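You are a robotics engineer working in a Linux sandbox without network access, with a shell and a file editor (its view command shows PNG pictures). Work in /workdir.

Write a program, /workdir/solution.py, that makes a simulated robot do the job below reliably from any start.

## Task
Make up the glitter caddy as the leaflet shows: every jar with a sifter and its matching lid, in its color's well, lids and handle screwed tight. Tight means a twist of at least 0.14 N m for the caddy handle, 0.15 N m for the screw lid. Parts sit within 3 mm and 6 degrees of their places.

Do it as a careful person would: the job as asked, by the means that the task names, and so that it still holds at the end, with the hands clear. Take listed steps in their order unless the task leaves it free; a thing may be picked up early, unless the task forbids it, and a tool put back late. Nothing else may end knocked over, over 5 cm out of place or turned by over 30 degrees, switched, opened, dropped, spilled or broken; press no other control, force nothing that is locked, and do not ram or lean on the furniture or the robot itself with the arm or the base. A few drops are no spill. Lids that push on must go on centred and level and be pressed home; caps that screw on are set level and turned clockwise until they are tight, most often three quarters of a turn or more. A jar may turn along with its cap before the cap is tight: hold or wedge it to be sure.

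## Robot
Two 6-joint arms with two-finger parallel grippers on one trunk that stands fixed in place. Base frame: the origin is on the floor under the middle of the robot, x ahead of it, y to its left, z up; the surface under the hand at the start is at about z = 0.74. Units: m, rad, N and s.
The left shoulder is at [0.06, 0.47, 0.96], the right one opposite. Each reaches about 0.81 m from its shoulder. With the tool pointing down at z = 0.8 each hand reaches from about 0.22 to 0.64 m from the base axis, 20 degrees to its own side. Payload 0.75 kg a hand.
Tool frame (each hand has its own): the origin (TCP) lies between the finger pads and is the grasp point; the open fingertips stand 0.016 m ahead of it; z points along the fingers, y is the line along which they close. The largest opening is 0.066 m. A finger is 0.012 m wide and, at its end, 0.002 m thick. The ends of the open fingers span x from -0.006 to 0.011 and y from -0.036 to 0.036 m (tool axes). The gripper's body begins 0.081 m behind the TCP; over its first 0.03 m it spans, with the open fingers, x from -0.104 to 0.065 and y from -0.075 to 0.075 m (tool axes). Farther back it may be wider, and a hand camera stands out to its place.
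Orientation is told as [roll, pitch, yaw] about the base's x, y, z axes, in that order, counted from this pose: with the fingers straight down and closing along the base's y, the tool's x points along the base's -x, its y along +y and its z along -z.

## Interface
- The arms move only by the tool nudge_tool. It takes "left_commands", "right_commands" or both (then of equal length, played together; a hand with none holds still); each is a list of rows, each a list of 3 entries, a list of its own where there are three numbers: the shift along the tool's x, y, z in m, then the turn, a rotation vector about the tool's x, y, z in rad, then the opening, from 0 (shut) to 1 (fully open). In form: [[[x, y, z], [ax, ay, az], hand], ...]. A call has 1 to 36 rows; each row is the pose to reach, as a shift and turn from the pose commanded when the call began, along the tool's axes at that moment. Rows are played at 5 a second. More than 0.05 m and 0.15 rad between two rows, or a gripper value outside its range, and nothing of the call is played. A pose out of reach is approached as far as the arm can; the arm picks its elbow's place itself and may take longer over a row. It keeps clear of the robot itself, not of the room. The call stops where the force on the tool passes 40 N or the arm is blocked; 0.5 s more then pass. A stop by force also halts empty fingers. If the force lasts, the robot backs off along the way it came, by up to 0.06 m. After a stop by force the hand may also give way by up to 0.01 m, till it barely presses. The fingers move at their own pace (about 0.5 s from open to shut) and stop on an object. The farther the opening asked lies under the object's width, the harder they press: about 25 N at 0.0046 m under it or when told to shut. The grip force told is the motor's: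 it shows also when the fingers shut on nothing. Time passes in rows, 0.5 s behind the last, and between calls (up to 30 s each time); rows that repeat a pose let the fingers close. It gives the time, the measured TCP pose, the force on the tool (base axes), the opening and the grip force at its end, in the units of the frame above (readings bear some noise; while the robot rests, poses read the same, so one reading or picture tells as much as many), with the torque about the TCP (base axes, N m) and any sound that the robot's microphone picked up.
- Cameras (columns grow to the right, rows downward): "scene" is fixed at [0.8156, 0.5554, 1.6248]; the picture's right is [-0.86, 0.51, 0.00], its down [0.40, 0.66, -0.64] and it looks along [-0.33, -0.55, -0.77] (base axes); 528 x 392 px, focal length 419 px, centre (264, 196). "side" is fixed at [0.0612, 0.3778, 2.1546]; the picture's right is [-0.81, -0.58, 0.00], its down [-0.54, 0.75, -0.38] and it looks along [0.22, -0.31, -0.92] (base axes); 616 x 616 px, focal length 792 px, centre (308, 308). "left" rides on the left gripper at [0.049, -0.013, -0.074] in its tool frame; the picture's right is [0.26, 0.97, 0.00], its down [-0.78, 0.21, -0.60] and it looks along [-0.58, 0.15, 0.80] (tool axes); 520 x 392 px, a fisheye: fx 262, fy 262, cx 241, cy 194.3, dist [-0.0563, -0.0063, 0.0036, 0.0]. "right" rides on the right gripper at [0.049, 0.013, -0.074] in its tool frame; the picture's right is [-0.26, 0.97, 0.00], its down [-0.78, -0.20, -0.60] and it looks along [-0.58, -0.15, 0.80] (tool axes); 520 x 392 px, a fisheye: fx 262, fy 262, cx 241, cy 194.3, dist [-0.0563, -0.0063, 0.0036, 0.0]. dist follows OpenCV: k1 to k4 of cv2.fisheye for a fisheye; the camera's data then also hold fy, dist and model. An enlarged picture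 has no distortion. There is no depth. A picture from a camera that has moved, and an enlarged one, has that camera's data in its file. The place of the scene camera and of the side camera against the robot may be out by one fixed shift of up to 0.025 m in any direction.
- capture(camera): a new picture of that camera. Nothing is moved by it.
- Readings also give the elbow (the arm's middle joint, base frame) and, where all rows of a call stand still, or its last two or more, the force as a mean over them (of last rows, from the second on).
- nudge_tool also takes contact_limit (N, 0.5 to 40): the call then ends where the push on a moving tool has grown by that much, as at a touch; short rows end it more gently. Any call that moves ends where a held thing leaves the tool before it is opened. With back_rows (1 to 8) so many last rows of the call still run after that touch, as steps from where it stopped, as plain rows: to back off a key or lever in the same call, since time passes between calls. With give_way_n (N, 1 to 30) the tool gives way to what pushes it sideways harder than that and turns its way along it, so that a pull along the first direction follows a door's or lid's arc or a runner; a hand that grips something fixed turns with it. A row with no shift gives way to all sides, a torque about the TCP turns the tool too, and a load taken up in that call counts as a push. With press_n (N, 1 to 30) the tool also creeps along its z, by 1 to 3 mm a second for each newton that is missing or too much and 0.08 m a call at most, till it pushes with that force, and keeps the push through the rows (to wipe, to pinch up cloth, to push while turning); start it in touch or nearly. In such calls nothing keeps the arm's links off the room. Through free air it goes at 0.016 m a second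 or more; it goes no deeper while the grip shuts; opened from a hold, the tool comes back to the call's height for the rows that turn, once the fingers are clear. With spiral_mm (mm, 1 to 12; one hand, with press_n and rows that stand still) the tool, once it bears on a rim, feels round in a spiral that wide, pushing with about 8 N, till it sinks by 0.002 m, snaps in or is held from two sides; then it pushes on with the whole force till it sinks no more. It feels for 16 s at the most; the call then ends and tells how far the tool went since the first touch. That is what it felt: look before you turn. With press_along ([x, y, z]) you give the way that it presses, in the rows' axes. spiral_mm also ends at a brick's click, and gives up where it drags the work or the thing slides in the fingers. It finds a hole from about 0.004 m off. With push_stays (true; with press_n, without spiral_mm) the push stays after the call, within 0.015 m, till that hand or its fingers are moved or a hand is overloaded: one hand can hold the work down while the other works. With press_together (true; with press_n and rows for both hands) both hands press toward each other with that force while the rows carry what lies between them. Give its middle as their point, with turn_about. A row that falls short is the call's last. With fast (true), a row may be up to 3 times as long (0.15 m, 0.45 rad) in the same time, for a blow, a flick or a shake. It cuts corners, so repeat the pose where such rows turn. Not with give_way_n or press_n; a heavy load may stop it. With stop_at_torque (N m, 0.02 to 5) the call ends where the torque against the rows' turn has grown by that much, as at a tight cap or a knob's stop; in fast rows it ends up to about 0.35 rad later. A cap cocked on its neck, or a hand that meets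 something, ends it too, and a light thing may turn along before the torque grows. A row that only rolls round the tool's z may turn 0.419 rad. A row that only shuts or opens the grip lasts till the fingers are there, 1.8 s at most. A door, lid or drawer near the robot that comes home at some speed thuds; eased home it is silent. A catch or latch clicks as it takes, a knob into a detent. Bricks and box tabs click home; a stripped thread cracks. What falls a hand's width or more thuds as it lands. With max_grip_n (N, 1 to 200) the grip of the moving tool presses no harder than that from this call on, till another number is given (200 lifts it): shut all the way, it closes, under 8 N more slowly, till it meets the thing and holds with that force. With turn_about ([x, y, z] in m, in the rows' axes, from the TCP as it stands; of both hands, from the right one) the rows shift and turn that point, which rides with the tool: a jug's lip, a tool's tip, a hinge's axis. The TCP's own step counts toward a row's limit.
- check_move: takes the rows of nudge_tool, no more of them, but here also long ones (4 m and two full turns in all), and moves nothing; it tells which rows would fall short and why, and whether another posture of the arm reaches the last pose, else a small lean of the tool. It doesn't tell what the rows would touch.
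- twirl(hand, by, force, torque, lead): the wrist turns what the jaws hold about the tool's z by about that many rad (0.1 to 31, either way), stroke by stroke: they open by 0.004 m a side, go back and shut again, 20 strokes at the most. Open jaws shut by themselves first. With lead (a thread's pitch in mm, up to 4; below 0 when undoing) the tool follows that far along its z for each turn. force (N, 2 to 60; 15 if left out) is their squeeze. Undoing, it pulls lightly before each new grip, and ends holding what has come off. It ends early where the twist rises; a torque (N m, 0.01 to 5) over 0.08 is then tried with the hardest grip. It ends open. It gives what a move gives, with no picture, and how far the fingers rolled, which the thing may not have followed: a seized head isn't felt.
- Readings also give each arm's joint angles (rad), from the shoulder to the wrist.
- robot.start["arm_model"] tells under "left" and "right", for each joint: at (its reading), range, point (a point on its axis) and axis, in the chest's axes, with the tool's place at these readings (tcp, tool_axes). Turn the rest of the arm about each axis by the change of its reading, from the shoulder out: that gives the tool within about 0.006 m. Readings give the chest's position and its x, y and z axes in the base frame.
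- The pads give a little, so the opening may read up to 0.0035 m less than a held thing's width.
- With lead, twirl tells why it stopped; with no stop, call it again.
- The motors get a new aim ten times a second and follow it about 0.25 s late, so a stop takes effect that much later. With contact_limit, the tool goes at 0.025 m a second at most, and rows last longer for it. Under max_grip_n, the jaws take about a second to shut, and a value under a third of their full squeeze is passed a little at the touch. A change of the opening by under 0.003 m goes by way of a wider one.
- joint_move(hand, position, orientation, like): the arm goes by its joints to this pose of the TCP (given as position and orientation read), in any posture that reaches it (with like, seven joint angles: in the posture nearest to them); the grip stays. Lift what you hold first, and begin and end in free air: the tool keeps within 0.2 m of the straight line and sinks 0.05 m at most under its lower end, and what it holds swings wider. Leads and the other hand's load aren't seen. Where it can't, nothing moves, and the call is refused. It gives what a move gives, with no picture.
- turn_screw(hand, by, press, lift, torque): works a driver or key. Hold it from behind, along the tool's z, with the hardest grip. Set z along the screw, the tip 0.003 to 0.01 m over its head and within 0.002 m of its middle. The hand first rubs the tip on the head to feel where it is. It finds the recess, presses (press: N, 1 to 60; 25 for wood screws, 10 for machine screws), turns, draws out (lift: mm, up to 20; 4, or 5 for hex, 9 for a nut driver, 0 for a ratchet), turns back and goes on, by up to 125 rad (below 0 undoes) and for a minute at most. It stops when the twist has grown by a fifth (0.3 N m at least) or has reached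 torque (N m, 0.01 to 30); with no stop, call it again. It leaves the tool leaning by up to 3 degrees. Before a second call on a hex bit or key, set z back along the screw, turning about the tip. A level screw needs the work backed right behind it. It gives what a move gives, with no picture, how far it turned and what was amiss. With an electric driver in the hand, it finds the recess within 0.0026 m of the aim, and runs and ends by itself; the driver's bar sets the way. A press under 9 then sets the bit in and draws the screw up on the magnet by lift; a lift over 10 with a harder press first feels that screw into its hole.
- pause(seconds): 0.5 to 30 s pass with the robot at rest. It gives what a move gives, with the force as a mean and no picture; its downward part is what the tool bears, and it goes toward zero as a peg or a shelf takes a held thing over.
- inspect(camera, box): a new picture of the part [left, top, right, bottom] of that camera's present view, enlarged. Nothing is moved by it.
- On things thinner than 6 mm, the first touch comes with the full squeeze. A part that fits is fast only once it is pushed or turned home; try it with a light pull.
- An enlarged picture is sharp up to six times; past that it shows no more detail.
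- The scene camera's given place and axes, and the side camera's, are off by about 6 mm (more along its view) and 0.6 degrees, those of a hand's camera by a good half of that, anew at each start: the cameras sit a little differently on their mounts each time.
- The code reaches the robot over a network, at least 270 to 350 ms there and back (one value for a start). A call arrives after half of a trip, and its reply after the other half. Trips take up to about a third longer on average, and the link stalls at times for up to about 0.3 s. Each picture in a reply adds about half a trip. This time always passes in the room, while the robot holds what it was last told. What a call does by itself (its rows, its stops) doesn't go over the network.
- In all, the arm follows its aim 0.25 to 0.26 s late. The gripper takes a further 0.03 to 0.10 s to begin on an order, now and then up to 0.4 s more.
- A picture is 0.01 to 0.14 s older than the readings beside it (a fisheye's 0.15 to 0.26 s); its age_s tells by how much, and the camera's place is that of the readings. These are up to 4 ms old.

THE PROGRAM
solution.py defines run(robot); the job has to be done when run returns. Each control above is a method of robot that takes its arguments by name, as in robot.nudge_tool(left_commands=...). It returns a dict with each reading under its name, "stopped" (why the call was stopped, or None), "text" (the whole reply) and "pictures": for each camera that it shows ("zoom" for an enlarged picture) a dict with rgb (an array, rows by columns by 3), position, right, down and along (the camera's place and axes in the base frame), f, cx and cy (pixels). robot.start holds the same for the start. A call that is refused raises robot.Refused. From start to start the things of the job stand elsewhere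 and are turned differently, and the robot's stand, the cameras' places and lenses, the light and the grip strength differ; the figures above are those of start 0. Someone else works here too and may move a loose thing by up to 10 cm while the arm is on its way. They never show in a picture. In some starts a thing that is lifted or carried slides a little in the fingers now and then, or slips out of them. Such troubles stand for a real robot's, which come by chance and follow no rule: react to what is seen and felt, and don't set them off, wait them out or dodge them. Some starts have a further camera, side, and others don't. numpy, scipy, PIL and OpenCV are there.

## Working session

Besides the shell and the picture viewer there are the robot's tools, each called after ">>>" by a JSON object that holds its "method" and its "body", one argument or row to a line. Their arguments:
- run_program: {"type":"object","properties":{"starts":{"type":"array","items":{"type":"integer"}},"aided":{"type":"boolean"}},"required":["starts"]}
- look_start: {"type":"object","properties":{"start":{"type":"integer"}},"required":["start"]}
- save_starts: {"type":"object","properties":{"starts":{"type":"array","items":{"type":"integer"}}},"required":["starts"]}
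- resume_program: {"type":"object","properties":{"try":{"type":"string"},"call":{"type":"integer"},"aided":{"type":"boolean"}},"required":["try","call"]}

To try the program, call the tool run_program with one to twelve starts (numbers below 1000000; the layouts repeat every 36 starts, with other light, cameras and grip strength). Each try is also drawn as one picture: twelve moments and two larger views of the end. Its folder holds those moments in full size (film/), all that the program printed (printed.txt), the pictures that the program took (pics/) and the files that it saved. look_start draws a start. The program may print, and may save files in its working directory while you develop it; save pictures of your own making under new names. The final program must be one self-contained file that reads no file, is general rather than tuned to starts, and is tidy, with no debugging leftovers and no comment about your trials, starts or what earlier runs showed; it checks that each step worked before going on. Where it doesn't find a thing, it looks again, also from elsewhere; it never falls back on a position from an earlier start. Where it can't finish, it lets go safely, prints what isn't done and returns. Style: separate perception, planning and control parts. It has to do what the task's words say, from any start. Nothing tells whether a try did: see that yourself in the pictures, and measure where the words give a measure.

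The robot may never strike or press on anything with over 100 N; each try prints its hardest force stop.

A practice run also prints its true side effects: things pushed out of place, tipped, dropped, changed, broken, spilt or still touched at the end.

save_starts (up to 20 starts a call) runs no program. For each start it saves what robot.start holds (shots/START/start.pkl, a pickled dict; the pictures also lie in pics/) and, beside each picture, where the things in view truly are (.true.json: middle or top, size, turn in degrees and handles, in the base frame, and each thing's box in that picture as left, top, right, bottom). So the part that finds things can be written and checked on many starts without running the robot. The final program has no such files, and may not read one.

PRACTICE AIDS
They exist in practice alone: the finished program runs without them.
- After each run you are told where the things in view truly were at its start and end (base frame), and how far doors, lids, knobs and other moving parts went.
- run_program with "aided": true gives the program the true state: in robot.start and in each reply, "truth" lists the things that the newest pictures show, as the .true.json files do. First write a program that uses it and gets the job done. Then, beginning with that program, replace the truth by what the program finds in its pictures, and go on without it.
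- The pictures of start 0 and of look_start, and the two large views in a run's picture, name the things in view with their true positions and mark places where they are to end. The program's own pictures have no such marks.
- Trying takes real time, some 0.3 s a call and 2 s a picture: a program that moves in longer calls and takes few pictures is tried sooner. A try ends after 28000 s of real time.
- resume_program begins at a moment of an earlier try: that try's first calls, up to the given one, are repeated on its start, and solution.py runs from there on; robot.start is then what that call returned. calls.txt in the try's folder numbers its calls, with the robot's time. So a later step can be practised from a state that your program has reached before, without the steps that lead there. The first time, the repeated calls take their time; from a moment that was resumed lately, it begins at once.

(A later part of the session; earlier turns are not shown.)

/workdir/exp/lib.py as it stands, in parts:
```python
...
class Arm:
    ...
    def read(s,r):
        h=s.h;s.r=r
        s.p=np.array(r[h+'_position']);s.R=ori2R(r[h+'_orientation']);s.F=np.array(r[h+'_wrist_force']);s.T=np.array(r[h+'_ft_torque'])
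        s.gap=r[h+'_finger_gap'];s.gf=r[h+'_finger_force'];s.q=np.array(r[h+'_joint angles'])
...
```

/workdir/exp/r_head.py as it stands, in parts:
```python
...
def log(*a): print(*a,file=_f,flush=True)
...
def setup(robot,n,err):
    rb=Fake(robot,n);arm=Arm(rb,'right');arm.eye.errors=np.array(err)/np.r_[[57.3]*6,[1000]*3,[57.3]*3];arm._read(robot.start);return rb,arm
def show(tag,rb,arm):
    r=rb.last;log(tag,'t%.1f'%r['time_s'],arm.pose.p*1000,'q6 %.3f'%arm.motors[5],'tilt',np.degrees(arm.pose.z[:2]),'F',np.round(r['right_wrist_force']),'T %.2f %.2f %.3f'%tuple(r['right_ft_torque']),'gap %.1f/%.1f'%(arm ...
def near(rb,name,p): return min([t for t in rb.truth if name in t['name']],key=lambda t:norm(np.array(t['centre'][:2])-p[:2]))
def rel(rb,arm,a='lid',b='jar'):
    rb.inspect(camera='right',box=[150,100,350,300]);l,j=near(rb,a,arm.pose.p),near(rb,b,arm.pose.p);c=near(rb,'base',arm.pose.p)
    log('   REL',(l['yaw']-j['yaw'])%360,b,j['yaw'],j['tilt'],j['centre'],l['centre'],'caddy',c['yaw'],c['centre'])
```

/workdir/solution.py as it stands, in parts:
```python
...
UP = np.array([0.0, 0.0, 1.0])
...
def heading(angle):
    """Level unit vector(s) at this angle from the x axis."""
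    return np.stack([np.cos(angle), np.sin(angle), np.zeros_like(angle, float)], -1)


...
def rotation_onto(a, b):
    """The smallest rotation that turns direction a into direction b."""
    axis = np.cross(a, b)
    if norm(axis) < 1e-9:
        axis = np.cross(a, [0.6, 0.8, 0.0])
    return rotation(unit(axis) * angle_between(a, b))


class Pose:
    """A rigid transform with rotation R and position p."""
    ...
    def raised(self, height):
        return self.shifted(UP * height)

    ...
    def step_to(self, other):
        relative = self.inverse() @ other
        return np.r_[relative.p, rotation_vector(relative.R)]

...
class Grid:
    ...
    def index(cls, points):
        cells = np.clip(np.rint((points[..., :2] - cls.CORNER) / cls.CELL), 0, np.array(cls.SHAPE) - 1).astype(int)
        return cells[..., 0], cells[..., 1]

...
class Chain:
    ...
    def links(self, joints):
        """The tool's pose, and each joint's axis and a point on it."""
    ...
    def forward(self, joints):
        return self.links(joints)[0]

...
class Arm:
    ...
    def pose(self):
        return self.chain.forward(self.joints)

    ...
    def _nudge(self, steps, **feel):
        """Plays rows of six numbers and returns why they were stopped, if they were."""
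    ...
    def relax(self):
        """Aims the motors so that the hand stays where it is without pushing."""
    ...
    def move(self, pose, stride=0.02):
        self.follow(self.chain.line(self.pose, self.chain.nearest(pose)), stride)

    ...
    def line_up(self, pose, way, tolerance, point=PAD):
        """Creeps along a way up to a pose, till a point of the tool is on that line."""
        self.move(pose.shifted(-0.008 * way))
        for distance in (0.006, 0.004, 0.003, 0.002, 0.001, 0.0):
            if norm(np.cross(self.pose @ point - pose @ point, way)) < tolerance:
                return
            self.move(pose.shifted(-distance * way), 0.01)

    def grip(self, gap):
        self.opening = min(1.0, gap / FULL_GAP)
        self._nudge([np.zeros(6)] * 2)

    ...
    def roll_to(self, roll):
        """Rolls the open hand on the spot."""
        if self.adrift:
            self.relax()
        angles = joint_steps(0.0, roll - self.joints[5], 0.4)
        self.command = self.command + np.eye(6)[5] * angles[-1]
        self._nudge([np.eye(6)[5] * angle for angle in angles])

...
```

```bash
cd /workdir && grep "^CAL" runs/034_start13/log.txt | cut -c1-330; grep -n "#49[5-9]\|#50[0-9]" runs/034_start13/log.txt | cut -c1-220 | head -20
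```

```text
CAL [528.  -46.6 768.8] ax[0. 0.] misses [0.2 0.4 0.3 0.2 0.3 0.5 0.3 0.3 0.2 0.2 0.1 0.2] [  0.    0.1  -0.4   1.    0.3  -2.7  -1.7  -1.7 -11.8  -0.3  -0.3  -0.2] [ 0.6 -0.3  0.5 -0.5  0.5  3.2 -0.3 -0.  -0.8 -0.   0.4  0.3]
719:  #495 nudge r 13  t939 [ 478.  -115.3  819.5] q6 -2.55 F [ 8  5 -1] Tz 0.03 gap 56.3/0  
720:  #496 zoom ['tighten', '_take_anew']
722:  #497 nudge r 4  t942 [ 476.  -117.3  829.3] q6 -2.55 F [ 5  4 -4] Tz 0.00 gap 56.3/0  
723:  #498 nudge r 2  t943 [ 477.2 -115.   832.8] q6 -2.55 F [12 10 -2] Tz -0.01 gap 56.3/0  
725:  #499 nudge r 5  t945 [ 477.8 -115.3  824.8] q6 -2.55 F [-4 -4  1] Tz -0.05 gap 56.3/0  
726:  #500 nudge r 2  t946 [ 478.4 -115.3  824.7] q6 -2.55 F [-5 -5  3] Tz 0.02 gap 44.5/22  
727:  #501 nudge r 36 {'press': 4.0, 'stop_': 0.12} t956 [ 479.2 -114.7  821.9] q6 2.22 F [-1 -1  5] Tz 0.10 gap 44.4/21  
728:  #502 joint r 0  t957 [ 479.2 -114.6  821.9] q6 2.23 F [3 2 1] Tz -0.07 gap 44.4/22  
729:  #503 nudge r 19 {'press': 17.12, 'stop_': np.float64(0.2)} t964 [ 481.7 -108.1  805.3] q6 2.68 F [-3 -1 20] Tz 0.13 gap 41.8/21  
730:  #504 joint r 0  t965 [ 481.7 -108.2  805.5] q6 2.69 F [1 1 2] Tz -0.04 gap 41.8/20  
731:  #505 nudge r 2  t966 [ 481.7 -108.3  805.6] q6 2.68 F [ 2  1 -2] Tz -0.02 gap 55.8/0  
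732:  #506 nudge r 14  t970 [ 481.9 -108.3  805.7] q6 -2.55 F [-2 -1 -1] Tz 0.01 gap 55.8/0  
733:  #507 zoom ['tighten', '_take_anew']
734:SETBACK #507 the lid for the pink well isn't where it was sup 0.34 vis 0.76
735:  #508 nudge r 16  t975 [ 427.2 -109.7  927.6] q6 -0.62 F [ 8  8 -1] Tz -0.01 gap 65.8/0  
736:  #509 nudge r 7  t978 [ 405.4 -113.7  955.8] q6 0.06 F [ 4  5 -1] Tz 0.01 gap 65.8/0  
```

```bash
cd /workdir && cat > exp/e15.py <<'EOF'

def run(robot):
    rb,arm=setup(robot,13,[0.,0.1,-0.4,1.,0.3,-2.7,-1.7,-1.7,-11.8,-0.3,-0.3,-0.2])
    arm.opening=0.0
    K=np.array([250,200,300,100,100,1e9])
    def press(F):
        arm.relax()
        t,ax,pv=arm.chain.links(arm.motors)
        cmd=arm.command+np.cross(ax,t.p-pv)@F/K
        aim=arm.chain.forward(arm.command)
        steps=[aim.step_to(arm.chain.forward(c)) for c in list(np.linspace(arm.command,cmd,4)[1:])];arm.command=cmd;arm._nudge(steps)
        show('  pressed',rb,arm)
    def turn(angle,pace,T):
        n=int(abs(angle)/pace)
        s=arm._nudge([np.eye(6)[5]*a for a in np.linspace(0,angle,n+1)[1:]],stop_at_torque=T);show('  turned %.2f T%.3f'%(angle,T),rb,arm);return 'torque' in s
    def lid():
        rb.inspect(camera='right',box=[150,100,350,300]);return np.array(near(rb,'lid',arm.pose.p)['centre'])
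    rel(rb,arm);P0=arm.pose;off=P0.p-lid();off[2]+=.001
    def regrip(q):
        arm.relax();arm.grip(0.056);arm.move(arm.pose.raised(.012));arm.roll_to(q);rel(rb,arm)
        g=Pose(rotation_onto(arm.pose.z,-UP)@arm.pose.R,np.array(near(rb,'lid',arm.pose.p)['centre'])+off)
        arm.line_up(g,-UP,.001);arm.move(g,.01);arm.grip(0);show('regrip',rb,arm)
    for Fz,Fy,Fx,q in ((16,0,0,0),(16,8,0,0),(16,8,0,1.5),(12,8,0,0),(12,8,0,-1.5),(16,0,8,0),(14,12,0,0),(14,-12,0,1.5),(8,12,0,0)):
        regrip(q);res=[]
        for T in (.15,.19,.23):
            press(-UP*Fz+Fy*arm.pose.R[:,1]+Fx*arm.pose.R[:,0]);m=turn(.45,.03,T);res.append(m)
            if not m: break
        rel(rb,arm);log('RESULT',Fz,Fy,Fx,q,res)
EOF
cat src/*.py exp/r_head.py exp/e15.py > solution.py
```

```text
(no output)
```

>>> {"method": "resume_program", "body": {
  "try": "034_start13",
  "call": 502,
  "aided": true
}}

```text
start 13: the program ran to its end; ended at 1159 s after 122 calls; force stops 0; side effects: caddy lid pink is still touched; picture: runs/039_start13/film.png
truly, at the start (base frame, m): caddy base middle [0.536, -0.05, 0.765], turned -90.0 degrees; sifter middle [0.634, 0.151, 0.756], turned -127.0 degrees; sealed glitter jar middle [0.518, 0.376, 0.776], turned -121.0 degrees; sifter middle [0.326, -0.257, 0.753], turned 94.0 degrees; sealed glitter jar middle [0.313, 0.284, 0.772], turned 153.0 degrees; sifter middle [0.365, 0.195, 0.756], turned -134.0 degrees; sealed glitter jar middle [0.393, 0.431, 0.762], turned -3.0 degrees; sifter middle [0.387, -0.094, 0.756], turned -86.0 degrees; sealed glitter jar middle [0.491, 0.236, 0.776], turned 21.0 degrees; sifter middle [0.446, -0.216, 0.756], turned 141.0 degrees; sealed glitter jar middle [0.539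, 0.134, 0.776], turned -153.0 degrees; caddy handle middle [0.654, -0.388, 0.804], turned -5.0 degrees; screw lid middle [0.371, -0.359, 0.759], turned -28.0 degrees; screw lid middle [0.518, -0.403, 0.759], turned 63.0 degrees; screw lid middle [0.566, -0.325, 0.759], turned -140.0 degrees; screw lid middle [0.644, -0.47, 0.759], turned -67.0 degrees
truly, at the end (base frame, m): caddy base middle [0.423, -0.118, 0.765], turned -93.0 degrees; sifter middle [0.439, -0.058, 0.812], turned 90.0 degrees; sealed glitter jar middle [0.477, -0.12, 0.782], turned -147.0 degrees; sifter middle [0.367, -0.152, 0.812], turned 66.0 degrees; sealed glitter jar middle [0.439, -0.058, 0.782], turned 173.0 degrees; sifter middle [0.368, -0.08, 0.812], turned -150.0 degrees; sealed glitter jar middle [0.368, -0.079, 0.782], turned -174.0 degrees; sifter middle [0.433, -0.178, 0.812], turned -97.0 degrees; sealed glitter jar middle [0.366, -0.152, 0.782], turned -129.0 degrees; sifter middle [0.477, -0.12, 0.812], turned 169.0 degrees; sealed glitter jar middle [0.433, -0.178, 0.782], turned -177.0 degrees; caddy handle middle [0.654, -0.388, 0.804], turned -5.0 degrees; screw lid middle [0.477, -0.12, 0.811], turned 68.0 degrees; screw lid middle [0.439, -0.058, 0.811], turned 46.0 degrees; screw lid middle [0.566, -0.325, 0.759], turned -140.0 degrees; screw lid middle [0.644, -0.47, 0.759], turned -67.0 degrees
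```

```bash
cd /workdir && cut -c1-175 runs/039_start13/log.txt | sed 's/caddy.*//; s/(right.*//'
```

```text
   REL 222.0 jar 89.0 0 [0.48, -0.118, 0.782] [0.48, -0.118, 0.811] 
   REL 222.0 jar 89.0 0 [0.48, -0.119, 0.782] [0.48, -0.119, 0.811] 
regrip t970.6 [ 479.9 -116.   821.1] q6 0.046 tilt [-0.2 -0.2] F [-3. -2.  3.] T -0.17 0.23 -0.020 gap 44.5/22.2 
  pressed t973.3 [ 480.  -115.9  820.4] q6 0.045 tilt [-0.1 -0.1] F [ 6.  4. 18.] T -0.07 0.20 -0.040 gap 44.9/21.9 
  turned 0.45 T0.150 t978.0 [ 478.9 -116.8  816.6] q6 0.479 tilt [-0.5 -0.5] F [-5. -4. 15.] T 0.22 -0.17 0.100 gap 44.5/21.6 
   REL 221.0 jar 68.0 0 [0.48, -0.12, 0.782] [0.48, -0.12, 0.811] 
RESULT 16 0 0 0 [False]
   REL 221.0 jar 68.0 0 [0.48, -0.12, 0.782] [0.48, -0.12, 0.811] 
regrip t989.2 [ 480.9 -116.3  826. ] q6 0.041 tilt [0.3 0.4] F [-5. -4.  4.] T -0.07 -0.22 0.000 gap 44.0/21.8 
  pressed t991.8 [ 480.2 -115.8  825.5] q6 0.046 tilt [0.2 0.6] F [ 5.  1. 17.] T -0.18 0.01 0.010 gap 44.0/21.9 
  turned 0.45 T0.150 t997.3 [ 478.2 -115.6  822.3] q6 0.472 tilt [-0.3  0.6] F [-2. -5. 15.] T 0.01 -0.18 0.170 gap 43.3/20.3 
   REL 219.0 jar 49.0 0 [0.478, -0.119, 0.782] [0.478, -0.119, 0.811] 
RESULT 16 8 0 0 [False]
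   REL 219.0 jar 49.0 0 [0.478, -0.119, 0.782] [0.478, -0.119, 0.811] 
regrip t1009.5 [ 477.7 -116.4  823. ] q6 1.551 tilt [0.2 0. ] F [-1. -1.  5.] T -0.06 -0.08 0.020 gap 43.3/21.6 
  pressed t1012.1 [ 479.  -115.6  822.7] q6 1.551 tilt [0.6 0.4] F [ 1.  0. 17.] T -0.35 0.46 -0.030 gap 43.3/21.9 
  turned 0.45 T0.150 t1016.4 [ 479.6 -115.7  822.5] q6 1.802 tilt [0.7 0.5] F [6. 4. 4.] T -0.10 0.22 -0.040 gap 43.3/22.2 stopped in row 10 
  pressed t1019.0 [ 480.1 -115.7  822.2] q6 1.799 tilt [0.9 0.6] F [ 0.  1. 20.] T -0.37 0.52 -0.050 gap 43.3/22.0 
  turned 0.45 T0.190 t1024.2 [ 479.7 -115.4  822.2] q6 2.221 tilt [0.9 0.5] F [-12.  -9.  18.] T 0.09 -0.03 0.200 gap 43.3/22.0 
   REL 218.0 jar 12.0 0 [0.48, -0.118, 0.782] [0.48, -0.118, 0.811] 
RESULT 16 8 0 1.5 [True, False]
   REL 218.0 jar 12.0 0 [0.48, -0.118, 0.782] [0.48, -0.118, 0.811] 
regrip t1039.6 [ 479.3 -114.8  822.3] q6 0.051 tilt [-0.1  0. ] F [-2. -1.  3.] T -0.01 -0.13 0.020 gap 43.5/21.9 
  pressed t1042.2 [ 479.2 -114.7  822. ] q6 0.054 tilt [-0.   0.2] F [ 7.  2. 15.] T -0.32 0.08 0.040 gap 43.5/22.0 
  turned 0.45 T0.150 t1046.9 [ 477.9 -115.1  821.8] q6 0.482 tilt [-0.3  0.3] F [ 6.  2. 15.] T -0.40 0.14 0.150 gap 43.5/21.4 
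   REL 217.0 jar -11.0 0 [0.479, -0.118, 0.782] [0.479, -0.118, 0.811] 
RESULT 12 8 0 0 [False]
   REL 217.0 jar -11.0 0 [0.479, -0.118, 0.782] [0.479, -0.118, 0.811] 
regrip t1060.6 [ 478.5 -114.8  820. ] q6 -1.436 tilt [-0.  -0.2] F [-0. -0.  4.] T -0.22 0.36 0.010 gap 43.9/21.9 
  pressed t1063.2 [ 477.6 -115.9  819.7] q6 -1.437 tilt [-0.4 -0.4] F [ 3.  3. 13.] T 0.19 -0.36 0.030 gap 43.9/21.7 
  turned 0.45 T0.150 t1068.3 [ 477.6 -118.   819.4] q6 -1.008 tilt [-0.5 -0.8] F [-2. -2. 15.] T 0.19 -0.37 0.160 gap 43.7/21.7 
   REL 218.0 jar -37.0 0 [0.478, -0.121, 0.782] [0.478, -0.121, 0.811] 
RESULT 12 8 0 -1.5 [False]
   REL 218.0 jar -37.0 0 [0.478, -0.121, 0.782] [0.478, -0.121, 0.811] 
regrip t1080.1 [ 476.5 -118.5  823.3] q6 0.038 tilt [-0.   0.2] F [-7. -6.  2.] T 0.26 -0.17 0.010 gap 43.5/21.7 
  pressed t1082.7 [ 474.9 -120.7  818.8] q6 0.022 tilt [-0.5 -0.4] F [ 5.  4. 16.] T 0.13 -0.24 0.110 gap 44.0/21.7 
  turned 0.45 T0.150 t1089.0 [ 473.7 -119.9  818.5] q6 0.462 tilt [-0.6 -0.4] F [ 4.  3. 16.] T 0.28 -0.06 0.160 gap 43.3/21.4 
   REL 217.0 jar -62.0 1 [0.478, -0.121, 0.782] [0.477, -0.121, 0.811] 
RESULT 16 0 8 0 [False]
   REL 217.0 jar -62.0 0 [0.478, -0.121, 0.782] [0.478, -0.121, 0.811] 
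regrip t1103.8 [ 477.1 -117.6  820.6] q6 0.052 tilt [-0.  -0.1] F [-4. -4.  1.] T 0.00 -0.06 0.000 gap 44.4/22.0 
  pressed t1106.5 [ 476.9 -117.6  820.4] q6 0.052 tilt [-0.  -0.1] F [ 4. -2. 15.] T -0.28 -0.02 0.060 gap 44.4/22.4 
  turned 0.45 T0.150 t1112.3 [ 476.6 -117.   819.8] q6 0.488 tilt [-0.3  0.3] F [ 2. -5. 15.] T 0.12 -0.14 0.100 gap 44.5/22.0 
   REL 217.0 jar -87.0 0 [0.477, -0.12, 0.782] [0.477, -0.12, 0.811] 
RESULT 14 12 0 0 [False]
   REL 217.0 jar -87.0 0 [0.478, -0.12, 0.782] [0.478, -0.12, 0.811] 
regrip t1125.5 [ 478.1 -115.6  824. ] q6 1.547 tilt [0.3 0.5] F [-3. -2.  5.] T 0.12 -0.10 0.010 gap 44.5/22.2 
  pressed t1128.1 [ 476.1 -117.7  822.7] q6 1.539 tilt [-0.4  0. ] F [ 9.  7. 17.] T 0.14 -0.20 0.040 gap 44.4/22.1 
  turned 0.45 T0.150 t1131.7 [ 476.8 -118.3  822.5] q6 1.706 tilt [-0.2 -0.1] F [6. 5. 2.] T -0.18 0.25 -0.040 gap 44.2/21.0 stopped in row 7 
  pressed t1134.4 [ 476.6 -118.7  822.4] q6 1.704 tilt [-0.3 -0.1] F [11.  9. 16.] T 0.15 -0.26 0.030 gap 44.2/21.2 
  turned 0.45 T0.190 t1139.9 [ 476.6 -118.7  822. ] q6 2.122 tilt [-0.3 -0.2] F [10.  8. 16.] T 0.07 -0.26 0.250 gap 44.2/21.6 
   REL 215.0 jar -121.0 1 [0.478, -0.122, 0.782] [0.478, -0.123, 0.811] 
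RESULT 14 -12 0 1.5 [True, False]
   REL 215.0 jar -121.0 0 [0.478, -0.122, 0.782] [0.478, -0.122, 0.811] 
regrip t1151.9 [ 477.2 -119.2  823.1] q6 0.058 tilt [0.1 0.1] F [-5. -3.  3.] T 0.22 -0.14 -0.020 gap 44.4/22.4 
  pressed t1154.5 [ 476.4 -118.6  822.6] q6 0.061 tilt [-0.   0.4] F [ 1. -3.  8.] T -0.13 -0.34 0.060 gap 44.4/21.7 
  turned 0.45 T0.150 t1158.8 [ 475.7 -117.5  822.8] q6 0.496 tilt [-0.3  0.5] F [-2. -6.  7.] T 0.01 -0.26 0.080 gap 44.4/21.9 
   REL 215.0 jar -147.0 0 [0.477, -0.12, 0.782] [0.477, -0.12, 0.811] 
RESULT 8 12 0 0 [False]
```

```bash
cd /workdir && python - <<'EOF'
s=open('exp/e15.py').read()
s=s.replace("K=np.array([250,200,300,100,100,1e9])","K=np.array([90,200,300,80,80,1e9])")
s=s.replace("np.linspace(arm.command,cmd,4)","np.linspace(arm.command,cmd,6)")
s=s.replace("        show('  pressed',rb,arm)\n","""        show('  pressed',rb,arm);r=rb.last;t,ax,pv=arm.chain.links(arm.motors)
        log('     lag',np.degrees(arm.motors-cmd),'tau',np.cross(ax,t.p-pv)@r['right_wrist_force']+ax@r['right_ft_torque'],'Ft %.1f'%(heading(arm.motors[0]+np.pi/2)@r['right_wrist_force']))
""")
i=s.index("    for Fz,Fy,Fx,q")
s=s[:i]+"""    for Fz,Fy,q in ((16,5,-.3),(16,7,-.3),(16,-7,-.3),(16,9,-.3),(16,-9,-.3),(13,9,-.3),(16,11,-.3),(16,-11,-.3)):
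        regrip(q);res=[]
        for T in (.16,.19,.22):
            press(-UP*Fz+Fy*heading(arm.motors[0]+np.pi/2));m=turn(.39,.03,T);res.append(m)
            if not m: break
        rel(rb,arm);log('RESULT',Fz,Fy,q,res)
"""
open('exp/e16.py','w').write(s)
EOF
cat src/*.py exp/r_head.py exp/e16.py > solution.py
```

```text
(no output)
```

>>> {"method": "resume_program", "body": {
  "try": "034_start13",
  "call": 502,
  "aided": true
}}

```text
start 13: the program ran to its end; ended at 1136 s after 108 calls; force stops 0; side effects: caddy jar pink is still touched; caddy lid pink is still touched; picture: runs/040_start13/film.png
truly, at the start (base frame, m): caddy base middle [0.536, -0.05, 0.765], turned -90.0 degrees; sifter middle [0.634, 0.151, 0.756], turned -127.0 degrees; sealed glitter jar middle [0.518, 0.376, 0.776], turned -121.0 degrees; sifter middle [0.326, -0.257, 0.753], turned 94.0 degrees; sealed glitter jar middle [0.313, 0.284, 0.772], turned 153.0 degrees; sifter middle [0.365, 0.195, 0.756], turned -134.0 degrees; sealed glitter jar middle [0.393, 0.431, 0.762], turned -3.0 degrees; sifter middle [0.387, -0.094, 0.756], turned -86.0 degrees; sealed glitter jar middle [0.491, 0.236, 0.776], turned 21.0 degrees; sifter middle [0.446, -0.216, 0.756], turned 141.0 degrees; sealed glitter jar middle [0.539, 0.134, 0.776], turned -153.0 degrees; caddy handle middle [0.654, -0.388, 0.804], turned -5.0 degrees; screw lid middle [0.371, -0.359, 0.759], turned -28.0 degrees; screw lid middle [0.518, -0.403, 0.759], turned 63.0 degrees; screw lid middle [0.566, -0.325, 0.759], turned -140.0 degrees; screw lid middle [0.644, -0.47, 0.759], turned -67.0 degrees
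truly, at the end (base frame, m): caddy base middle [0.424, -0.118, 0.765], turned -93.0 degrees; sealed glitter jar middle [0.481, -0.122, 0.782], turned -67.0 degrees; sifter middle [0.368, -0.151, 0.812], turned 65.0 degrees; sealed glitter jar middle [0.441, -0.058, 0.782], turned 173.0 degrees; sifter middle [0.369, -0.079, 0.812], turned -151.0 degrees; sealed glitter jar middle [0.369, -0.079, 0.782], turned -174.0 degrees; sifter middle [0.433, -0.178, 0.812], turned -98.0 degrees; sealed glitter jar middle [0.367, -0.152, 0.782], turned -130.0 degrees; sealed glitter jar middle [0.434, -0.179, 0.782], turned -178.0 degrees; caddy handle middle [0.654, -0.388, 0.804], turned -5.0 degrees; screw lid middle [0.481, -0.123, 0.811], turned 149.0 degrees; screw lid middle [0.441, -0.058, 0.811], turned 46.0 degrees; screw lid middle [0.566, -0.325, 0.759], turned -140.0 degrees; screw lid middle [0.644, -0.47, 0.759], turned -67.0 degrees; screw lid middle [0.408, -0.485, 0.758], turned -5.0 degrees; glitter board middle [0.5, -0.05, 0.753], turned -90.0 degrees
```

```bash
cd /workdir && cut -c1-175 runs/040_start13/log.txt | sed 's/(right.*//'
```

```text
   REL 222.0 jar 89.0 0 [0.48, -0.118, 0.782] [0.48, -0.118, 0.811] caddy -92.0 [0.423, -0.118, 0.765]
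   REL 222.0 jar 89.0 0 [0.48, -0.119, 0.782] [0.48, -0.119, 0.811] caddy -92.0 [0.423, -0.118, 0.765]
regrip t971.7 [ 479.2 -116.4  821.5] q6 -0.249 tilt [0.2 0.2] F [-2. -3.  3.] T -0.01 -0.13 0.030 gap 43.2/22.7 
  pressed t974.7 [ 479.  -116.4  821.3] q6 -0.247 tilt [0.3 0.2] F [ 0. -6. 17.] T -0.08 -0.21 0.000 gap 43.2/22.4 
     lag [-1.7 -1.3 -0.4 -0.8 -0.3  0.1] tau [-2.4 -8.9 -3.9 -1.1  0.6  0. ] Ft -4.3
  turned 0.39 T0.160 t979.4 [ 476.8 -115.8  820.9] q6 0.117 tilt [ 0.1 -0.2] F [ 2. -3. 20.] T -0.16 0.14 0.160 gap 43.2/21.8 
   REL 220.0 jar 71.0 0 [0.478, -0.119, 0.782] [0.478, -0.118, 0.811] caddy -92.0 [0.423, -0.118, 0.765]
RESULT 16 5 -0.3 [False]
   REL 220.0 jar 71.0 0 [0.479, -0.118, 0.782] [0.479, -0.118, 0.811] caddy -92.0 [0.423, -0.118, 0.765]
regrip t991.9 [ 478.1 -115.   823.9] q6 -0.254 tilt [0.1 0.2] F [-8. -7.  4.] T 0.21 -0.15 -0.030 gap 44.4/21.9 
  pressed t994.9 [ 477.8 -114.7  823.1] q6 -0.255 tilt [0.1 0.1] F [ 2. -6. 17.] T 0.01 -0.04 0.050 gap 44.4/22.0 
     lag [-2.4 -1.1 -0.8 -1.   0.1 -0.1] tau [-3.1 -9.2 -4.3 -1.2  0.5 -0. ] Ft -5.7
  turned 0.39 T0.160 t1000.8 [ 477.7 -115.6  820.9] q6 0.110 tilt [-0.  0.] F [ 1. -6. 16.] T -0.01 -0.26 0.220 gap 44.4/22.4 
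   REL 219.0 jar 51.0 0 [0.477, -0.12, 0.782] [0.477, -0.119, 0.811] caddy -92.0 [0.423, -0.118, 0.765]
RESULT 16 7 -0.3 [False]
   REL 218.0 jar 51.0 0 [0.478, -0.119, 0.782] [0.478, -0.119, 0.811] caddy -92.0 [0.423, -0.118, 0.765]
regrip t1012.5 [ 478.5 -115.7  824. ] q6 -0.245 tilt [0.6 0.1] F [-5. -4.  4.] T 0.16 -0.08 -0.010 gap 44.5/21.7 
  pressed t1015.5 [ 478.7 -116.4  822.9] q6 -0.245 tilt [0.6 0. ] F [-3.  3. 17.] T 0.24 0.11 -0.050 gap 44.5/21.8 
     lag [ 2.4 -1.1 -0.6  0.8 -0.  -0. ] tau [ 2.3 -9.5 -4.8  1.   0.   0.1] Ft 4.3
  turned 0.39 T0.160 t1021.0 [ 478.9 -119.1  816.9] q6 0.123 tilt [ 0.2 -0.3] F [-2.  4. 12.] T 0.15 0.06 0.150 gap 43.3/18.7 
   REL 218.0 jar 39.0 0 [0.48, -0.121, 0.782] [0.48, -0.122, 0.811] caddy -92.0 [0.423, -0.118, 0.765]
RESULT 16 -7 -0.3 [False]
   REL 218.0 jar 39.0 0 [0.48, -0.121, 0.782] [0.48, -0.121, 0.811] caddy -92.0 [0.423, -0.118, 0.765]
regrip t1033.7 [ 478.8 -119.3  821.7] q6 -0.248 tilt [ 0.  -0.2] F [3. 2. 4.] T -0.18 0.20 0.010 gap 43.5/21.9 
  pressed t1036.7 [ 476.7 -116.9  821.1] q6 -0.251 tilt [ 0.  -0.2] F [ 7. -2. 18.] T -0.28 0.02 0.040 gap 43.5/21.8 
     lag [-2.8 -1.2 -0.6 -1.2 -0.  -0.2] tau [ -3.3 -10.   -5.9  -1.4  -0.5  -0. ] Ft -6.2
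  turned 0.39 T0.160 t1041.5 [ 475.8 -117.2  820. ] q6 0.123 tilt [-0.3 -0.3] F [-0. -9. 17.] T 0.00 -0.26 0.190 gap 43.5/22.1 
   REL 218.0 jar 18.0 0 [0.477, -0.119, 0.782] [0.477, -0.119, 0.811] caddy -92.0 [0.423, -0.118, 0.765]
RESULT 16 9 -0.3 [False]
   REL 218.0 jar 18.0 0 [0.478, -0.119, 0.782] [0.478, -0.119, 0.811] caddy -92.0 [0.423, -0.118, 0.765]
regrip t1058.3 [ 478.3 -114.9  824.2] q6 -0.255 tilt [0.2 0.2] F [-5. -4.  4.] T -0.04 -0.15 -0.030 gap 44.5/22.3 
  pressed t1061.4 [ 480.1 -117.8  822.8] q6 -0.254 tilt [0.2 0. ] F [-5.  4. 17.] T 0.05 0.13 -0.020 gap 44.5/21.8 
     lag [ 2.8 -1.1 -0.6  1.  -0.   0. ] tau [ 3.5 -8.9 -4.3  1.3  0.3  0. ] Ft 6.5
  turned 0.39 T0.160 t1067.7 [ 480.5 -118.3  818.9] q6 0.122 tilt [ 0.1 -0.3] F [-0.  7. 13.] T 0.12 0.22 0.090 gap 44.5/22.3 
   REL 217.0 jar -1.0 0 [0.481, -0.121, 0.782] [0.481, -0.122, 0.811] caddy -92.0 [0.423, -0.118, 0.765]
RESULT 16 -9 -0.3 [False]
   REL 217.0 jar -1.0 0 [0.481, -0.121, 0.782] [0.481, -0.121, 0.811] caddy -92.0 [0.423, -0.118, 0.765]
regrip t1078.5 [ 479.9 -117.8  823.3] q6 -0.250 tilt [0.3 0.2] F [-2. -3.  4.] T -0.03 -0.11 0.020 gap 43.9/21.9 
  pressed t1081.6 [ 477.6 -115.3  823.2] q6 -0.249 tilt [0.3 0.2] F [ 3. -4. 12.] T -0.05 -0.14 -0.010 gap 43.9/22.2 
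     lag [-2.8 -0.8 -0.4 -1.2 -0.   0. ] tau [-3.  -6.6 -3.4 -1.2 -0.   0. ] Ft -5.4
  turned 0.39 T0.160 t1086.6 [ 477.2 -115.6  822.1] q6 0.112 tilt [0.2 0.1] F [ 5. -3. 14.] T -0.27 -0.21 0.200 gap 43.3/21.1 
   REL 217.0 jar -18.0 0 [0.478, -0.119, 0.782] [0.478, -0.119, 0.811] caddy -92.0 [0.423, -0.118, 0.765]
RESULT 13 9 -0.3 [False]
   REL 216.0 jar -18.0 0 [0.478, -0.119, 0.782] [0.478, -0.119, 0.811] caddy -92.0 [0.423, -0.118, 0.765]
regrip t1098.1 [ 478.3 -116.1  824.2] q6 -0.249 tilt [0.2 0.3] F [-3. -2.  4.] T 0.13 -0.07 -0.060 gap 43.9/22.0 
  pressed t1101.1 [ 477.2 -114.9  823.7] q6 -0.250 tilt [0.2 0.3] F [ 9. -3. 18.] T -0.20 0.07 0.020 gap 43.9/22.0 
     lag [-3.6 -1.2 -0.6 -1.6 -0.  -0.1] tau [ -4.4 -10.5  -6.6  -1.7  -0.9  -0. ] Ft -8.1
  turned 0.39 T0.160 t1107.4 [ 477.  -115.7  821.4] q6 0.111 tilt [0.  0.1] F [ 6. -7. 16.] T -0.20 -0.19 0.190 gap 43.5/21.6 
   REL 216.0 jar -41.0 0 [0.477, -0.119, 0.782] [0.477, -0.119, 0.811] caddy -92.0 [0.423, -0.117, 0.765]
RESULT 16 11 -0.3 [False]
   REL 216.0 jar -41.0 0 [0.478, -0.119, 0.782] [0.478, -0.119, 0.811] caddy -92.0 [0.423, -0.117, 0.765]
regrip t1118.5 [ 478.3 -116.7  823.5] q6 -0.250 tilt [0.1 0.2] F [-2. -0.  4.] T -0.11 -0.12 0.020 gap 44.5/22.2 
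  pressed t1121.4 [ 479.2 -118.8  820.6] q6 -0.249 tilt [-0.1 -0.1] F [-10.   2.  15.] T 0.35 0.06 -0.050 gap 45.1/21.7 
     lag [ 3.6 -0.8 -0.8  1.3  0.2 -0. ] tau [ 4.1 -7.6 -2.7  1.7  1.   0.1] Ft 7.7
  turned 0.39 T0.160 t1125.7 [ 479.  -118.8  818.8] q6 0.006 tilt [-0.1 -0.1] F [1. 1. 1.] T -0.10 0.12 -0.020 gap 44.5/22.3 stopped in row 10 
  pressed t1128.6 [ 479.2 -119.2  818.5] q6 0.005 tilt [ 0.2 -0. ] F [-6.  6. 16.] T 0.35 0.07 0.030 gap 44.5/21.9 
     lag [ 3.8 -1.4 -0.2  1.3 -0.4 -0.1] tau [ 4.6 -9.  -4.7  1.8 -0.1 -0. ] Ft 8.4
  turned 0.39 T0.190 t1135.3 [ 477.9 -120.4  811.8] q6 0.371 tilt [-0.4 -0.5] F [-0. 11. 13.] T -0.04 0.27 0.190 gap 43.7/19.5 
   REL 216.0 jar -67.0 0 [0.481, -0.122, 0.782] [0.481, -0.123, 0.811] caddy -93.0 [0.424, -0.118, 0.765]
RESULT 16 -11 -0.3 [True, False]
```

```bash
cd /workdir && ls exp; cat exp/e12.py | head -50; cut -c1-150 runs/032_start4/log.txt | sed 's/(right.*//' | head -40
```

```text
centre.pkl
e1.py
e10.py
e11.py
e12.py
e13.py
e14.py
e15.py
e16.py
e2.py
e3.py
e4.py
e5.py
e6.py
e7.py
e8.py
e9.py
lib.py
lib2.py
r_head.py
s18.py
src_old
src_v1
src_v2
src_v3

def run(robot):
    rb,arm=setup(robot,33,[0.9,-0.1,0.3,-0.8,-2.7,2.,1.7,0.1,3.2,0.2,0,0])
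    arm.opening=0.0
    def tw(angle,pace,press,T,still=3):
        arm.relax();q=arm.motors[5]
        arm._nudge([np.r_[0,0,0,0,0,a] for a in np.r_[np.zeros(still),np.arange(pace,angle,pace)]],press_n=press,stop_at_torque=T)
        show('tw p%.0f T%.3f dq %.3f'%(press,T,arm.motors[5]-q),rb,arm)
    def regrip(z):
        arm.relax();p=arm.pose;arm.grip(.056);arm.roll_to(-2.6);g=Pose(arm.pose.R,[*p.p[:2],z]);arm.move(g.raised(.008));arm.move(g,.01);arm.grip(0)
    rel(rb,arm)
    for p,T in ((4,.02),(4,.04),(21,.02),(21,.04)): tw(.15,.015,p,T,6)
    rel(rb,arm);regrip(.824)
    for p,T in ((21,.03),(21,.05),(21,.07),(4,.03)): tw(.3,.03,p,T,6)
    rel(rb,arm);regrip(.823)
    tw(4.8,.145,4,.12);rel(rb,arm)
    tw(.5,.03,21,.205);rel(rb,arm)
    for T in (.06,.1,.13,.16,.19,.22):
        tw(-.2,-.008,21,T,6);rel(rb,arm)
   REL 15.0 jar -4.0 0 [0.438, -0.055, 0.782] [0.438, -0.055, 0.811] caddy 94.0 [0.385, -0.094, 0.765]
start t830.0 [442.6 -51.  822.6] q6 -2.539 tilt [-0.1  0.2] F [-8. -9.  1.] T 0.19 -0.21 0.020 gap 44.2/21.3 
 light t833.5 [444.4 -50.1 822.3] q6 -1.387 tilt [0.3 0.5] F [2. 2. 6.] T -0.12 0.12 0.030 gap 44.2/20.9 
press 15 slid 1.1 t838.2 [444.  -48.4 821.2] q6 -1.248 tilt [0.7 1.2] F [ 0. -1.  6.] T 0.06 -0.03 -0.080 gap 44.2/20.7 stopped in row 8 
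   REL 5.0 jar -69.0 0 [0.44, -0.052, 0.782] [0.44, -0.052, 0.811] caddy 94.0 [0.385, -0.093, 0.765]
 light t851.5 [443.9 -48.8 821.3] q6 -1.346 tilt [ 0. -0.] F [ 2.  2. 10.] T -0.22 -0.02 0.140 gap 43.4/21.1 
press 17 slid 0.3 t854.7 [444.1 -48.4 820.9] q6 -1.308 tilt [0.5 0.4] F [ 0. -0.  3.] T 0.05 -0.04 -0.060 gap 43.4/20.6 stopped in row 6 
   REL 5.0 jar -136.0 0 [0.44, -0.051, 0.782] [0.44, -0.051, 0.811] caddy 93.0 [0.386, -0.093, 0.765]
 light t873.4 [448.5 -48.6 825. ] q6 0.852 tilt [0.7 0.2] F [-1. -1.  7.] T -0.28 -0.05 0.140 gap 43.4/21.5 
press 19 slid 0.4 t876.4 [450.2 -47.7 824.6] q6 0.882 tilt [1.5 0.9] F [5. 5. 4.] T 0.01 -0.03 -0.020 gap 43.4/21.0 stopped in row 6 
   REL 5.0 jar 161.0 0 [0.44, -0.052, 0.782] [0.44, -0.052, 0.811] caddy 93.0 [0.386, -0.093, 0.765]
 light t892.7 [444.  -47.6 824.4] q6 -0.240 tilt [-0.1  0.3] F [-2. -2.  5.] T 0.05 0.00 0.100 gap 44.0/20.5 
press 15 slid -0.5 t895.8 [445.7 -45.1 825. ] q6 -0.202 tilt [0.7 1.2] F [8. 7. 4.] T -0.02 0.04 -0.030 gap 44.0/20.6 stopped in row 5 
   REL 5.0 jar 110.0 0 [0.44, -0.052, 0.782] [0.44, -0.052, 0.811] caddy 93.0 [0.386, -0.092, 0.765]
 light t909.7 [444.7 -48.7 821.5] q6 -1.344 tilt [0.  0.2] F [ 5.  6. 11.] T -0.27 0.27 0.110 gap 43.4/20.7 
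press 17 slid 1.0 t912.9 [445.5 -47.9 820.5] q6 -1.295 tilt [0.6 0.7] F [6. 6. 5.] T 0.10 -0.04 -0.040 gap 43.4/20.8 stopped in row 6 
   REL 4.0 jar 44.0 0 [0.441, -0.051, 0.782] [0.441, -0.051, 0.811] caddy 93.0 [0.386, -0.091, 0.765]
 light t926.0 [445.5 -46.8 820.3] q6 0.848 tilt [ 0.2 -0.1] F [-6. -5.  7.] T -0.08 -0.17 0.100 gap 43.4/20.3 
press 19 slid 0.3 t929.1 [446.7 -46.4 820. ] q6 0.908 tilt [1.  0.5] F [6. 7. 4.] T 0.05 -0.03 -0.030 gap 43.4/19.9 stopped in row 6 
   REL 4.0 jar -20.0 0 [0.441, -0.05, 0.782] [0.441, -0.05, 0.811] caddy 93.0 [0.386, -0.091, 0.765]
 light t944.0 [444.5 -47.3 821.6] q6 -0.235 tilt [ 0.  -0.5] F [3. 3. 6.] T -0.29 0.16 0.040 gap 44.2/20.4 
press 15 slid 3.2 t951.0 [446.7 -44.8 818.4] q6 0.102 tilt [1.2 0.6] F [-2. -2.  2.] T 0.18 -0.14 0.020 gap 43.4/19.0 stopped in row 15 
   REL 4.0 jar -95.0 0 [0.441, -0.05, 0.782] [0.441, -0.05, 0.811] caddy 92.0 [0.386, -0.09, 0.765]
 light t969.9 [446.7 -47.4 822.1] q6 -1.334 tilt [ 0.2 -0. ] F [-10. -12.   5.] T 0.01 -0.26 0.070 gap 43.4/20.9 
press 17 slid 0.3 t972.8 [447.  -47.1 821.6] q6 -1.315 tilt [0.7 0.5] F [8. 8. 5.] T -0.17 0.16 -0.080 gap 43.4/21.3 stopped in row 6 
   REL 3.0 jar -161.0 0 [0.442, -0.049, 0.782] [0.442, -0.049, 0.811] caddy 92.0 [0.386, -0.089, 0.765]
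 light t991.7 [449.5 -45.6 824.2] q6 0.848 tilt [0.6 0.5] F [ 6.  4. 11.] T -0.63 0.20 0.150 gap 43.1/21.2 
press 19 slid 0.6 t994.8 [451.5 -44.5 823.9] q6 0.880 tilt [1.5 1.1] F [2. 3. 3.] T 0.07 -0.09 -0.030 gap 43.4/20.7 stopped in row 6 
   REL 4.0 jar 132.0 0 [0.443, -0.048, 0.782] [0.443, -0.048, 0.811] caddy 91.0 [0.387, -0.087, 0.765]
 light t1009.5 [446.4 -44.1 820.1] q6 -0.225 tilt [ 0.2 -0.1] F [-10. -10.   2.] T 0.19 -0.15 0.030 gap 43.7/19.7 
press 15 slid 1.6 t1014.2 [449.  -41.9 818.3] q6 -0.055 tilt [1.2 0.9] F [1. 0. 4.] T 0.10 -0.11 -0.050 gap 43.4/19.3 stopped in row 10 
   REL 3.0 jar 66.0 0 [0.443, -0.048, 0.782] [0.443, -0.048, 0.811] caddy 91.0 [0.387, -0.086, 0.765]
 light t1033.2 [448.6 -44.5 821.2] q6 -1.340 tilt [0.4 0.4] F [-10. -12.   2.] T 0.04 -0.06 0.080 gap 44.2/21.2 
press 17 slid 1.1 t1036.3 [449.1 -44.2 820.1] q6 -1.315 tilt [0.8 0.9] F [8. 7. 5.] T 0.06 0.06 -0.060 gap 44.2/20.7 stopped in row 5 
   REL 3.0 jar -1.0 0 [0.444, -0.047, 0.782] [0.444, -0.047, 0.811] caddy 90.0 [0.387, -0.085, 0.765]
 light t1050.9 [449.  -43.3 821.9] q6 0.862 tilt [0.3 0.3] F [-10. -11.   2.] T 0.10 -0.14 0.050 gap 44.5/20.9 
press 19 slid 10.2 t1055.4 [453.4 -43.2 811.7] q6 1.009 tilt [1.4 1. ] F [1. 2. 3.] T 0.11 -0.07 -0.020 gap 44.8/21.0 stopped in row 9 
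   REL 3.0 jar -70.0 0 [0.444, -0.047, 0.782] [0.444, -0.047, 0.811] caddy 90.0 [0.388, -0.085, 0.765]
 light t1071.9 [448.2 -43.2 820.6] q6 -0.243 tilt [-0.2  0. ] F [-6. -5.  8.] T 0.03 -0.07 0.120 gap 43.4/21.0 
press 15 slid 0.1 t1076.4 [449.1 -41.6 820.7] q6 -0.101 tilt [0.6 0.9] F [-0. -0.  2.] T 0.12 -0.07 -0.040 gap 43.4/21.1 stopped in row 10 
```

```bash
cd /workdir && python - <<'EOF'
s=open('exp/e15.py').read()
i=s.index("    K=np.array");j=s.index("    def lid()")
s=s[:i]+"""    K=np.array([70,200,300,65,65,1e9])
    def firm(Fz,Fy,T):
        arm.relax();p0=arm.pose.p;q0=arm.motors[5]
        t,ax,pv=arm.chain.links(arm.motors);J=np.cross(ax,t.p-pv)@t.R
        d=J.T@(J@[0,Fy,Fz]/K)
        sh=np.r_[.3,.5,.65,.75,.85,.93,1,1,1,.6,.3,0]
        s=arm._nudge([np.r_[d*a,0,0,.03*min(k+1,9)] for k,a in enumerate(sh)],stop_at_torque=T)
        log('FIRM',Fz,Fy,T,'d',d*1000,'moved',(arm.pose.p-p0)*1000,'dq %.2f'%(arm.motors[5]-q0),'gap %.1f'%(arm.gap*1000),s[:18])
"""+s[j:]
i=s.index("    for Fz,Fy,Fx,q")
s=s[:i]+"""    for Fz,Fy,q in ((26,0,2.2),(26,10,2.2),(26,-10,2.2),(22,12,2.2),(22,-12,2.2),(22,12,0),(22,-12,0),(26,10,0),(26,-10,0),(22,15,2.2),(22,-15,2.2),(18,15,2.2),(18,-15,2.2)):
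        regrip(q);firm(Fz,Fy,.19)
    rel(rb,arm)
"""
open('exp/e17.py','w').write(s)
EOF
cat src/*.py exp/r_head.py exp/e17.py > solution.py
```

```text
(no output)
```

>>> {"method": "resume_program", "body": {
  "try": "034_start13",
  "call": 502,
  "aided": true
}}

```text
start 13: the program ran to its end; ended at 1186 s after 140 calls; force stops 0; side effects: caddy jar pink is still touched; caddy lid pink is still touched; picture: runs/041_start13/film.png
truly, at the start (base frame, m): caddy base middle [0.536, -0.05, 0.765], turned -90.0 degrees; sifter middle [0.634, 0.151, 0.756], turned -127.0 degrees; sealed glitter jar middle [0.518, 0.376, 0.776], turned -121.0 degrees; sifter middle [0.326, -0.257, 0.753], turned 94.0 degrees; sealed glitter jar middle [0.313, 0.284, 0.772], turned 153.0 degrees; sifter middle [0.365, 0.195, 0.756], turned -134.0 degrees; sealed glitter jar middle [0.393, 0.431, 0.762], turned -3.0 degrees; sifter middle [0.387, -0.094, 0.756], turned -86.0 degrees; sealed glitter jar middle [0.491, 0.236, 0.776], turned 21.0 degrees; sifter middle [0.446, -0.216, 0.756], turned 141.0 degrees; sealed glitter jar middle [0.539, 0.134, 0.776], turned -153.0 degrees; caddy handle middle [0.654, -0.388, 0.804], turned -5.0 degrees; screw lid middle [0.371, -0.359, 0.759], turned -28.0 degrees; screw lid middle [0.518, -0.403, 0.759], turned 63.0 degrees; screw lid middle [0.566, -0.325, 0.759], turned -140.0 degrees; screw lid middle [0.644, -0.47, 0.759], turned -67.0 degrees
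truly, at the end (base frame, m): caddy base middle [0.4, -0.139, 0.765], turned -113.0 degrees; sealed glitter jar middle [0.453, -0.16, 0.793], turned -39.0 degrees; sifter middle [0.337, -0.15, 0.812], turned 44.0 degrees; sealed glitter jar middle [0.437, -0.09, 0.782], turned 154.0 degrees; sifter middle [0.365, -0.084, 0.812], turned -172.0 degrees; sealed glitter jar middle [0.365, -0.083, 0.782], turned 165.0 degrees; sifter middle [0.391, -0.198, 0.812], turned -117.0 degrees; sealed glitter jar middle [0.336, -0.15, 0.782], turned -152.0 degrees; sealed glitter jar middle [0.391, -0.198, 0.782], turned 162.0 degrees; caddy handle middle [0.654, -0.388, 0.804], turned -5.0 degrees; screw lid middle [0.452, -0.159, 0.822], turned 178.0 degrees; screw lid middle [0.437, -0.09, 0.811], turned 27.0 degrees; screw lid middle [0.566, -0.325, 0.759], turned -140.0 degrees; screw lid middle [0.644, -0.47, 0.759], turned -67.0 degrees; screw lid middle [0.408, -0.485, 0.758], turned -5.0 degrees; glitter board middle [0.5, -0.05, 0.753], turned -90.0 degrees
```

```bash
cd /workdir && cut -c1-175 runs/041_start13/log.txt | sed 's/(right.*//; s/ F \[.*gap/ gap/'
```

```text
   REL 222.0 jar 89.0 0 [0.48, -0.118, 0.782] [0.48, -0.118, 0.811] caddy -92.0 [0.423, -0.118, 0.765]
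   REL 222.0 jar 89.0 0 [0.48, -0.119, 0.782] [0.48, -0.119, 0.811] caddy -92.0 [0.423, -0.118, 0.765]
regrip t969.5 [ 480.2 -115.3  824. ] q6 2.235 tilt [0.1 0.4] gap 44.2/22.2 
FIRM 26 0 0.19 d [-11.2 -13.1  46.1] moved [-1.  -1.7  2.8] dq 0.27 gap 43.3 
   REL 221.0 jar 83.0 0 [0.479, -0.121, 0.782] [0.479, -0.121, 0.811] caddy -92.0 [0.423, -0.118, 0.765]
regrip t985.7 [ 478.7 -117.2  823.6] q6 2.265 tilt [0.4 0. ] gap 44.5/22.0 
FIRM 26 10 0.19 d [-30.6  12.7  40.9] moved [-0.2 -2.   0.5] dq 0.27 gap 43.3 
   REL 222.0 jar 78.0 0 [0.479, -0.122, 0.782] [0.479, -0.122, 0.811] caddy -93.0 [0.423, -0.119, 0.765]
regrip t1003.5 [ 478.7 -118.2  823.5] q6 2.254 tilt [0.3 0.1] gap 44.4/21.4 
FIRM 26 -10 0.19 d [  6.7 -37.5  50.5] moved [ -3.7   1.5 -18.7] dq 0.29 gap 42.8 stopped in row 10 
   REL 220.0 jar 64.0 0 [0.477, -0.123, 0.782] [0.477, -0.123, 0.811] caddy -94.0 [0.421, -0.12, 0.765]
regrip t1023.8 [ 476.1 -119.3  823.8] q6 2.233 tilt [0.1 0.1] gap 43.7/22.2 
FIRM 22 12 0.19 d [-31.3  17.8  32.4] moved [-0.2 -2.5 -1. ] dq 0.26 gap 43.3 
   REL 219.0 jar 55.0 0 [0.476, -0.127, 0.782] [0.476, -0.127, 0.811] caddy -95.0 [0.421, -0.121, 0.765]
regrip t1041.5 [ 474.4 -123.9  822.1] q6 2.251 tilt [0.1 0.2] gap 44.5/22.0 
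FIRM 22 -12 0.19 d [ 11.7 -40.2  43.7] moved [-2.6 -0.8  3.3] dq 0.27 gap 43.3 
   REL 219.0 jar 53.0 0 [0.468, -0.13, 0.782] [0.468, -0.13, 0.811] caddy -98.0 [0.413, -0.123, 0.765]
regrip t1059.2 [ 467.4 -125.9  823.9] q6 0.059 tilt [0.3 0.2] gap 44.2/21.9 
FIRM 22 12 0.19 d [16.6 53.2 35.9] moved [-1.7 -1.2  0.8] dq 0.27 gap 44.5 
   REL 218.0 jar 27.0 0 [0.468, -0.128, 0.782] [0.468, -0.128, 0.811] caddy -96.0 [0.411, -0.121, 0.765]
regrip t1078.0 [ 467.5 -124.5  824.2] q6 0.057 tilt [ 0.4 -0.1] gap 44.5/22.0 
FIRM 22 -12 0.19 d [ 12.5 -56.9  38. ] moved [  5.4 -11.8  -0.3] dq 0.26 gap 44.5 
   REL 219.0 jar 17.0 0 [0.474, -0.143, 0.782] [0.474, -0.143, 0.811] caddy -102.0 [0.419, -0.131, 0.765]
regrip t1094.9 [ 473.9 -139.8  823.6] q6 0.043 tilt [-0.2  0.5] gap 43.3/22.1 
FIRM 26 10 0.19 d [18.4 44.  42.5] moved [-2.4 -0.4  2.5] dq 0.27 gap 43.3 
   REL 218.0 jar 1.0 0 [0.467, -0.142, 0.782] [0.467, -0.142, 0.811] caddy -103.0 [0.413, -0.13, 0.765]
regrip t1111.4 [ 466.5 -138.2  823.7] q6 0.070 tilt [0.2 0.3] gap 44.5/21.7 
FIRM 26 -10 0.19 d [ 15.1 -46.2  42.9] moved [ 3.3 -8.  -0.3] dq 0.27 gap 43.5 
   REL 218.0 jar -5.0 0 [0.47, -0.155, 0.782] [0.47, -0.155, 0.811] caddy -107.0 [0.416, -0.138, 0.765]
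regrip t1127.7 [ 469.5 -152.5  822. ] q6 2.226 tilt [-0.  0.] gap 44.5/22.0 
FIRM 22 15 0.19 d [-32.9  22.6  27.4] moved [-1.8 -3.6 -9.5] dq 0.27 gap 44.0 
   REL 218.0 jar -12.0 0 [0.468, -0.156, 0.782] [0.468, -0.156, 0.811] caddy -108.0 [0.416, -0.138, 0.765]
regrip t1146.0 [ 467.1 -152.1  823.2] q6 2.262 tilt [0.  0.2] gap 44.4/21.9 
FIRM 22 -15 0.19 d [ 14.2 -45.9  42. ] moved [-5.7  2.2  1.5] dq 0.28 gap 43.5 
   REL 218.0 jar -26.0 0 [0.459, -0.159, 0.782] [0.459, -0.159, 0.811] caddy -111.0 [0.407, -0.139, 0.765]
regrip t1162.5 [ 459.  -156.3  824.3] q6 2.258 tilt [ 0.5 -0.1] gap 43.7/21.7 
FIRM 18 15 0.19 d [-30.5  25.4  20.2] moved [ 0.7  0.2 -1.6] dq 0.27 gap 43.3 
   REL 217.0 jar -37.0 0 [0.46, -0.159, 0.782] [0.46, -0.159, 0.811] caddy -111.0 [0.407, -0.138, 0.765]
regrip t1180.4 [ 458.4 -155.3  820.1] q6 2.255 tilt [-0.4  0.1] gap 44.5/21.9 
FIRM 18 -15 0.19 d [ 15.  -43.2  34.9] moved [-5.7  1.4  1. ] dq 0.28 gap 43.5 
   REL 217.0 jar -39.0 2 [0.453, -0.16, 0.793] [0.452, -0.159, 0.822] caddy -113.0 [0.4, -0.139, 0.765]
```

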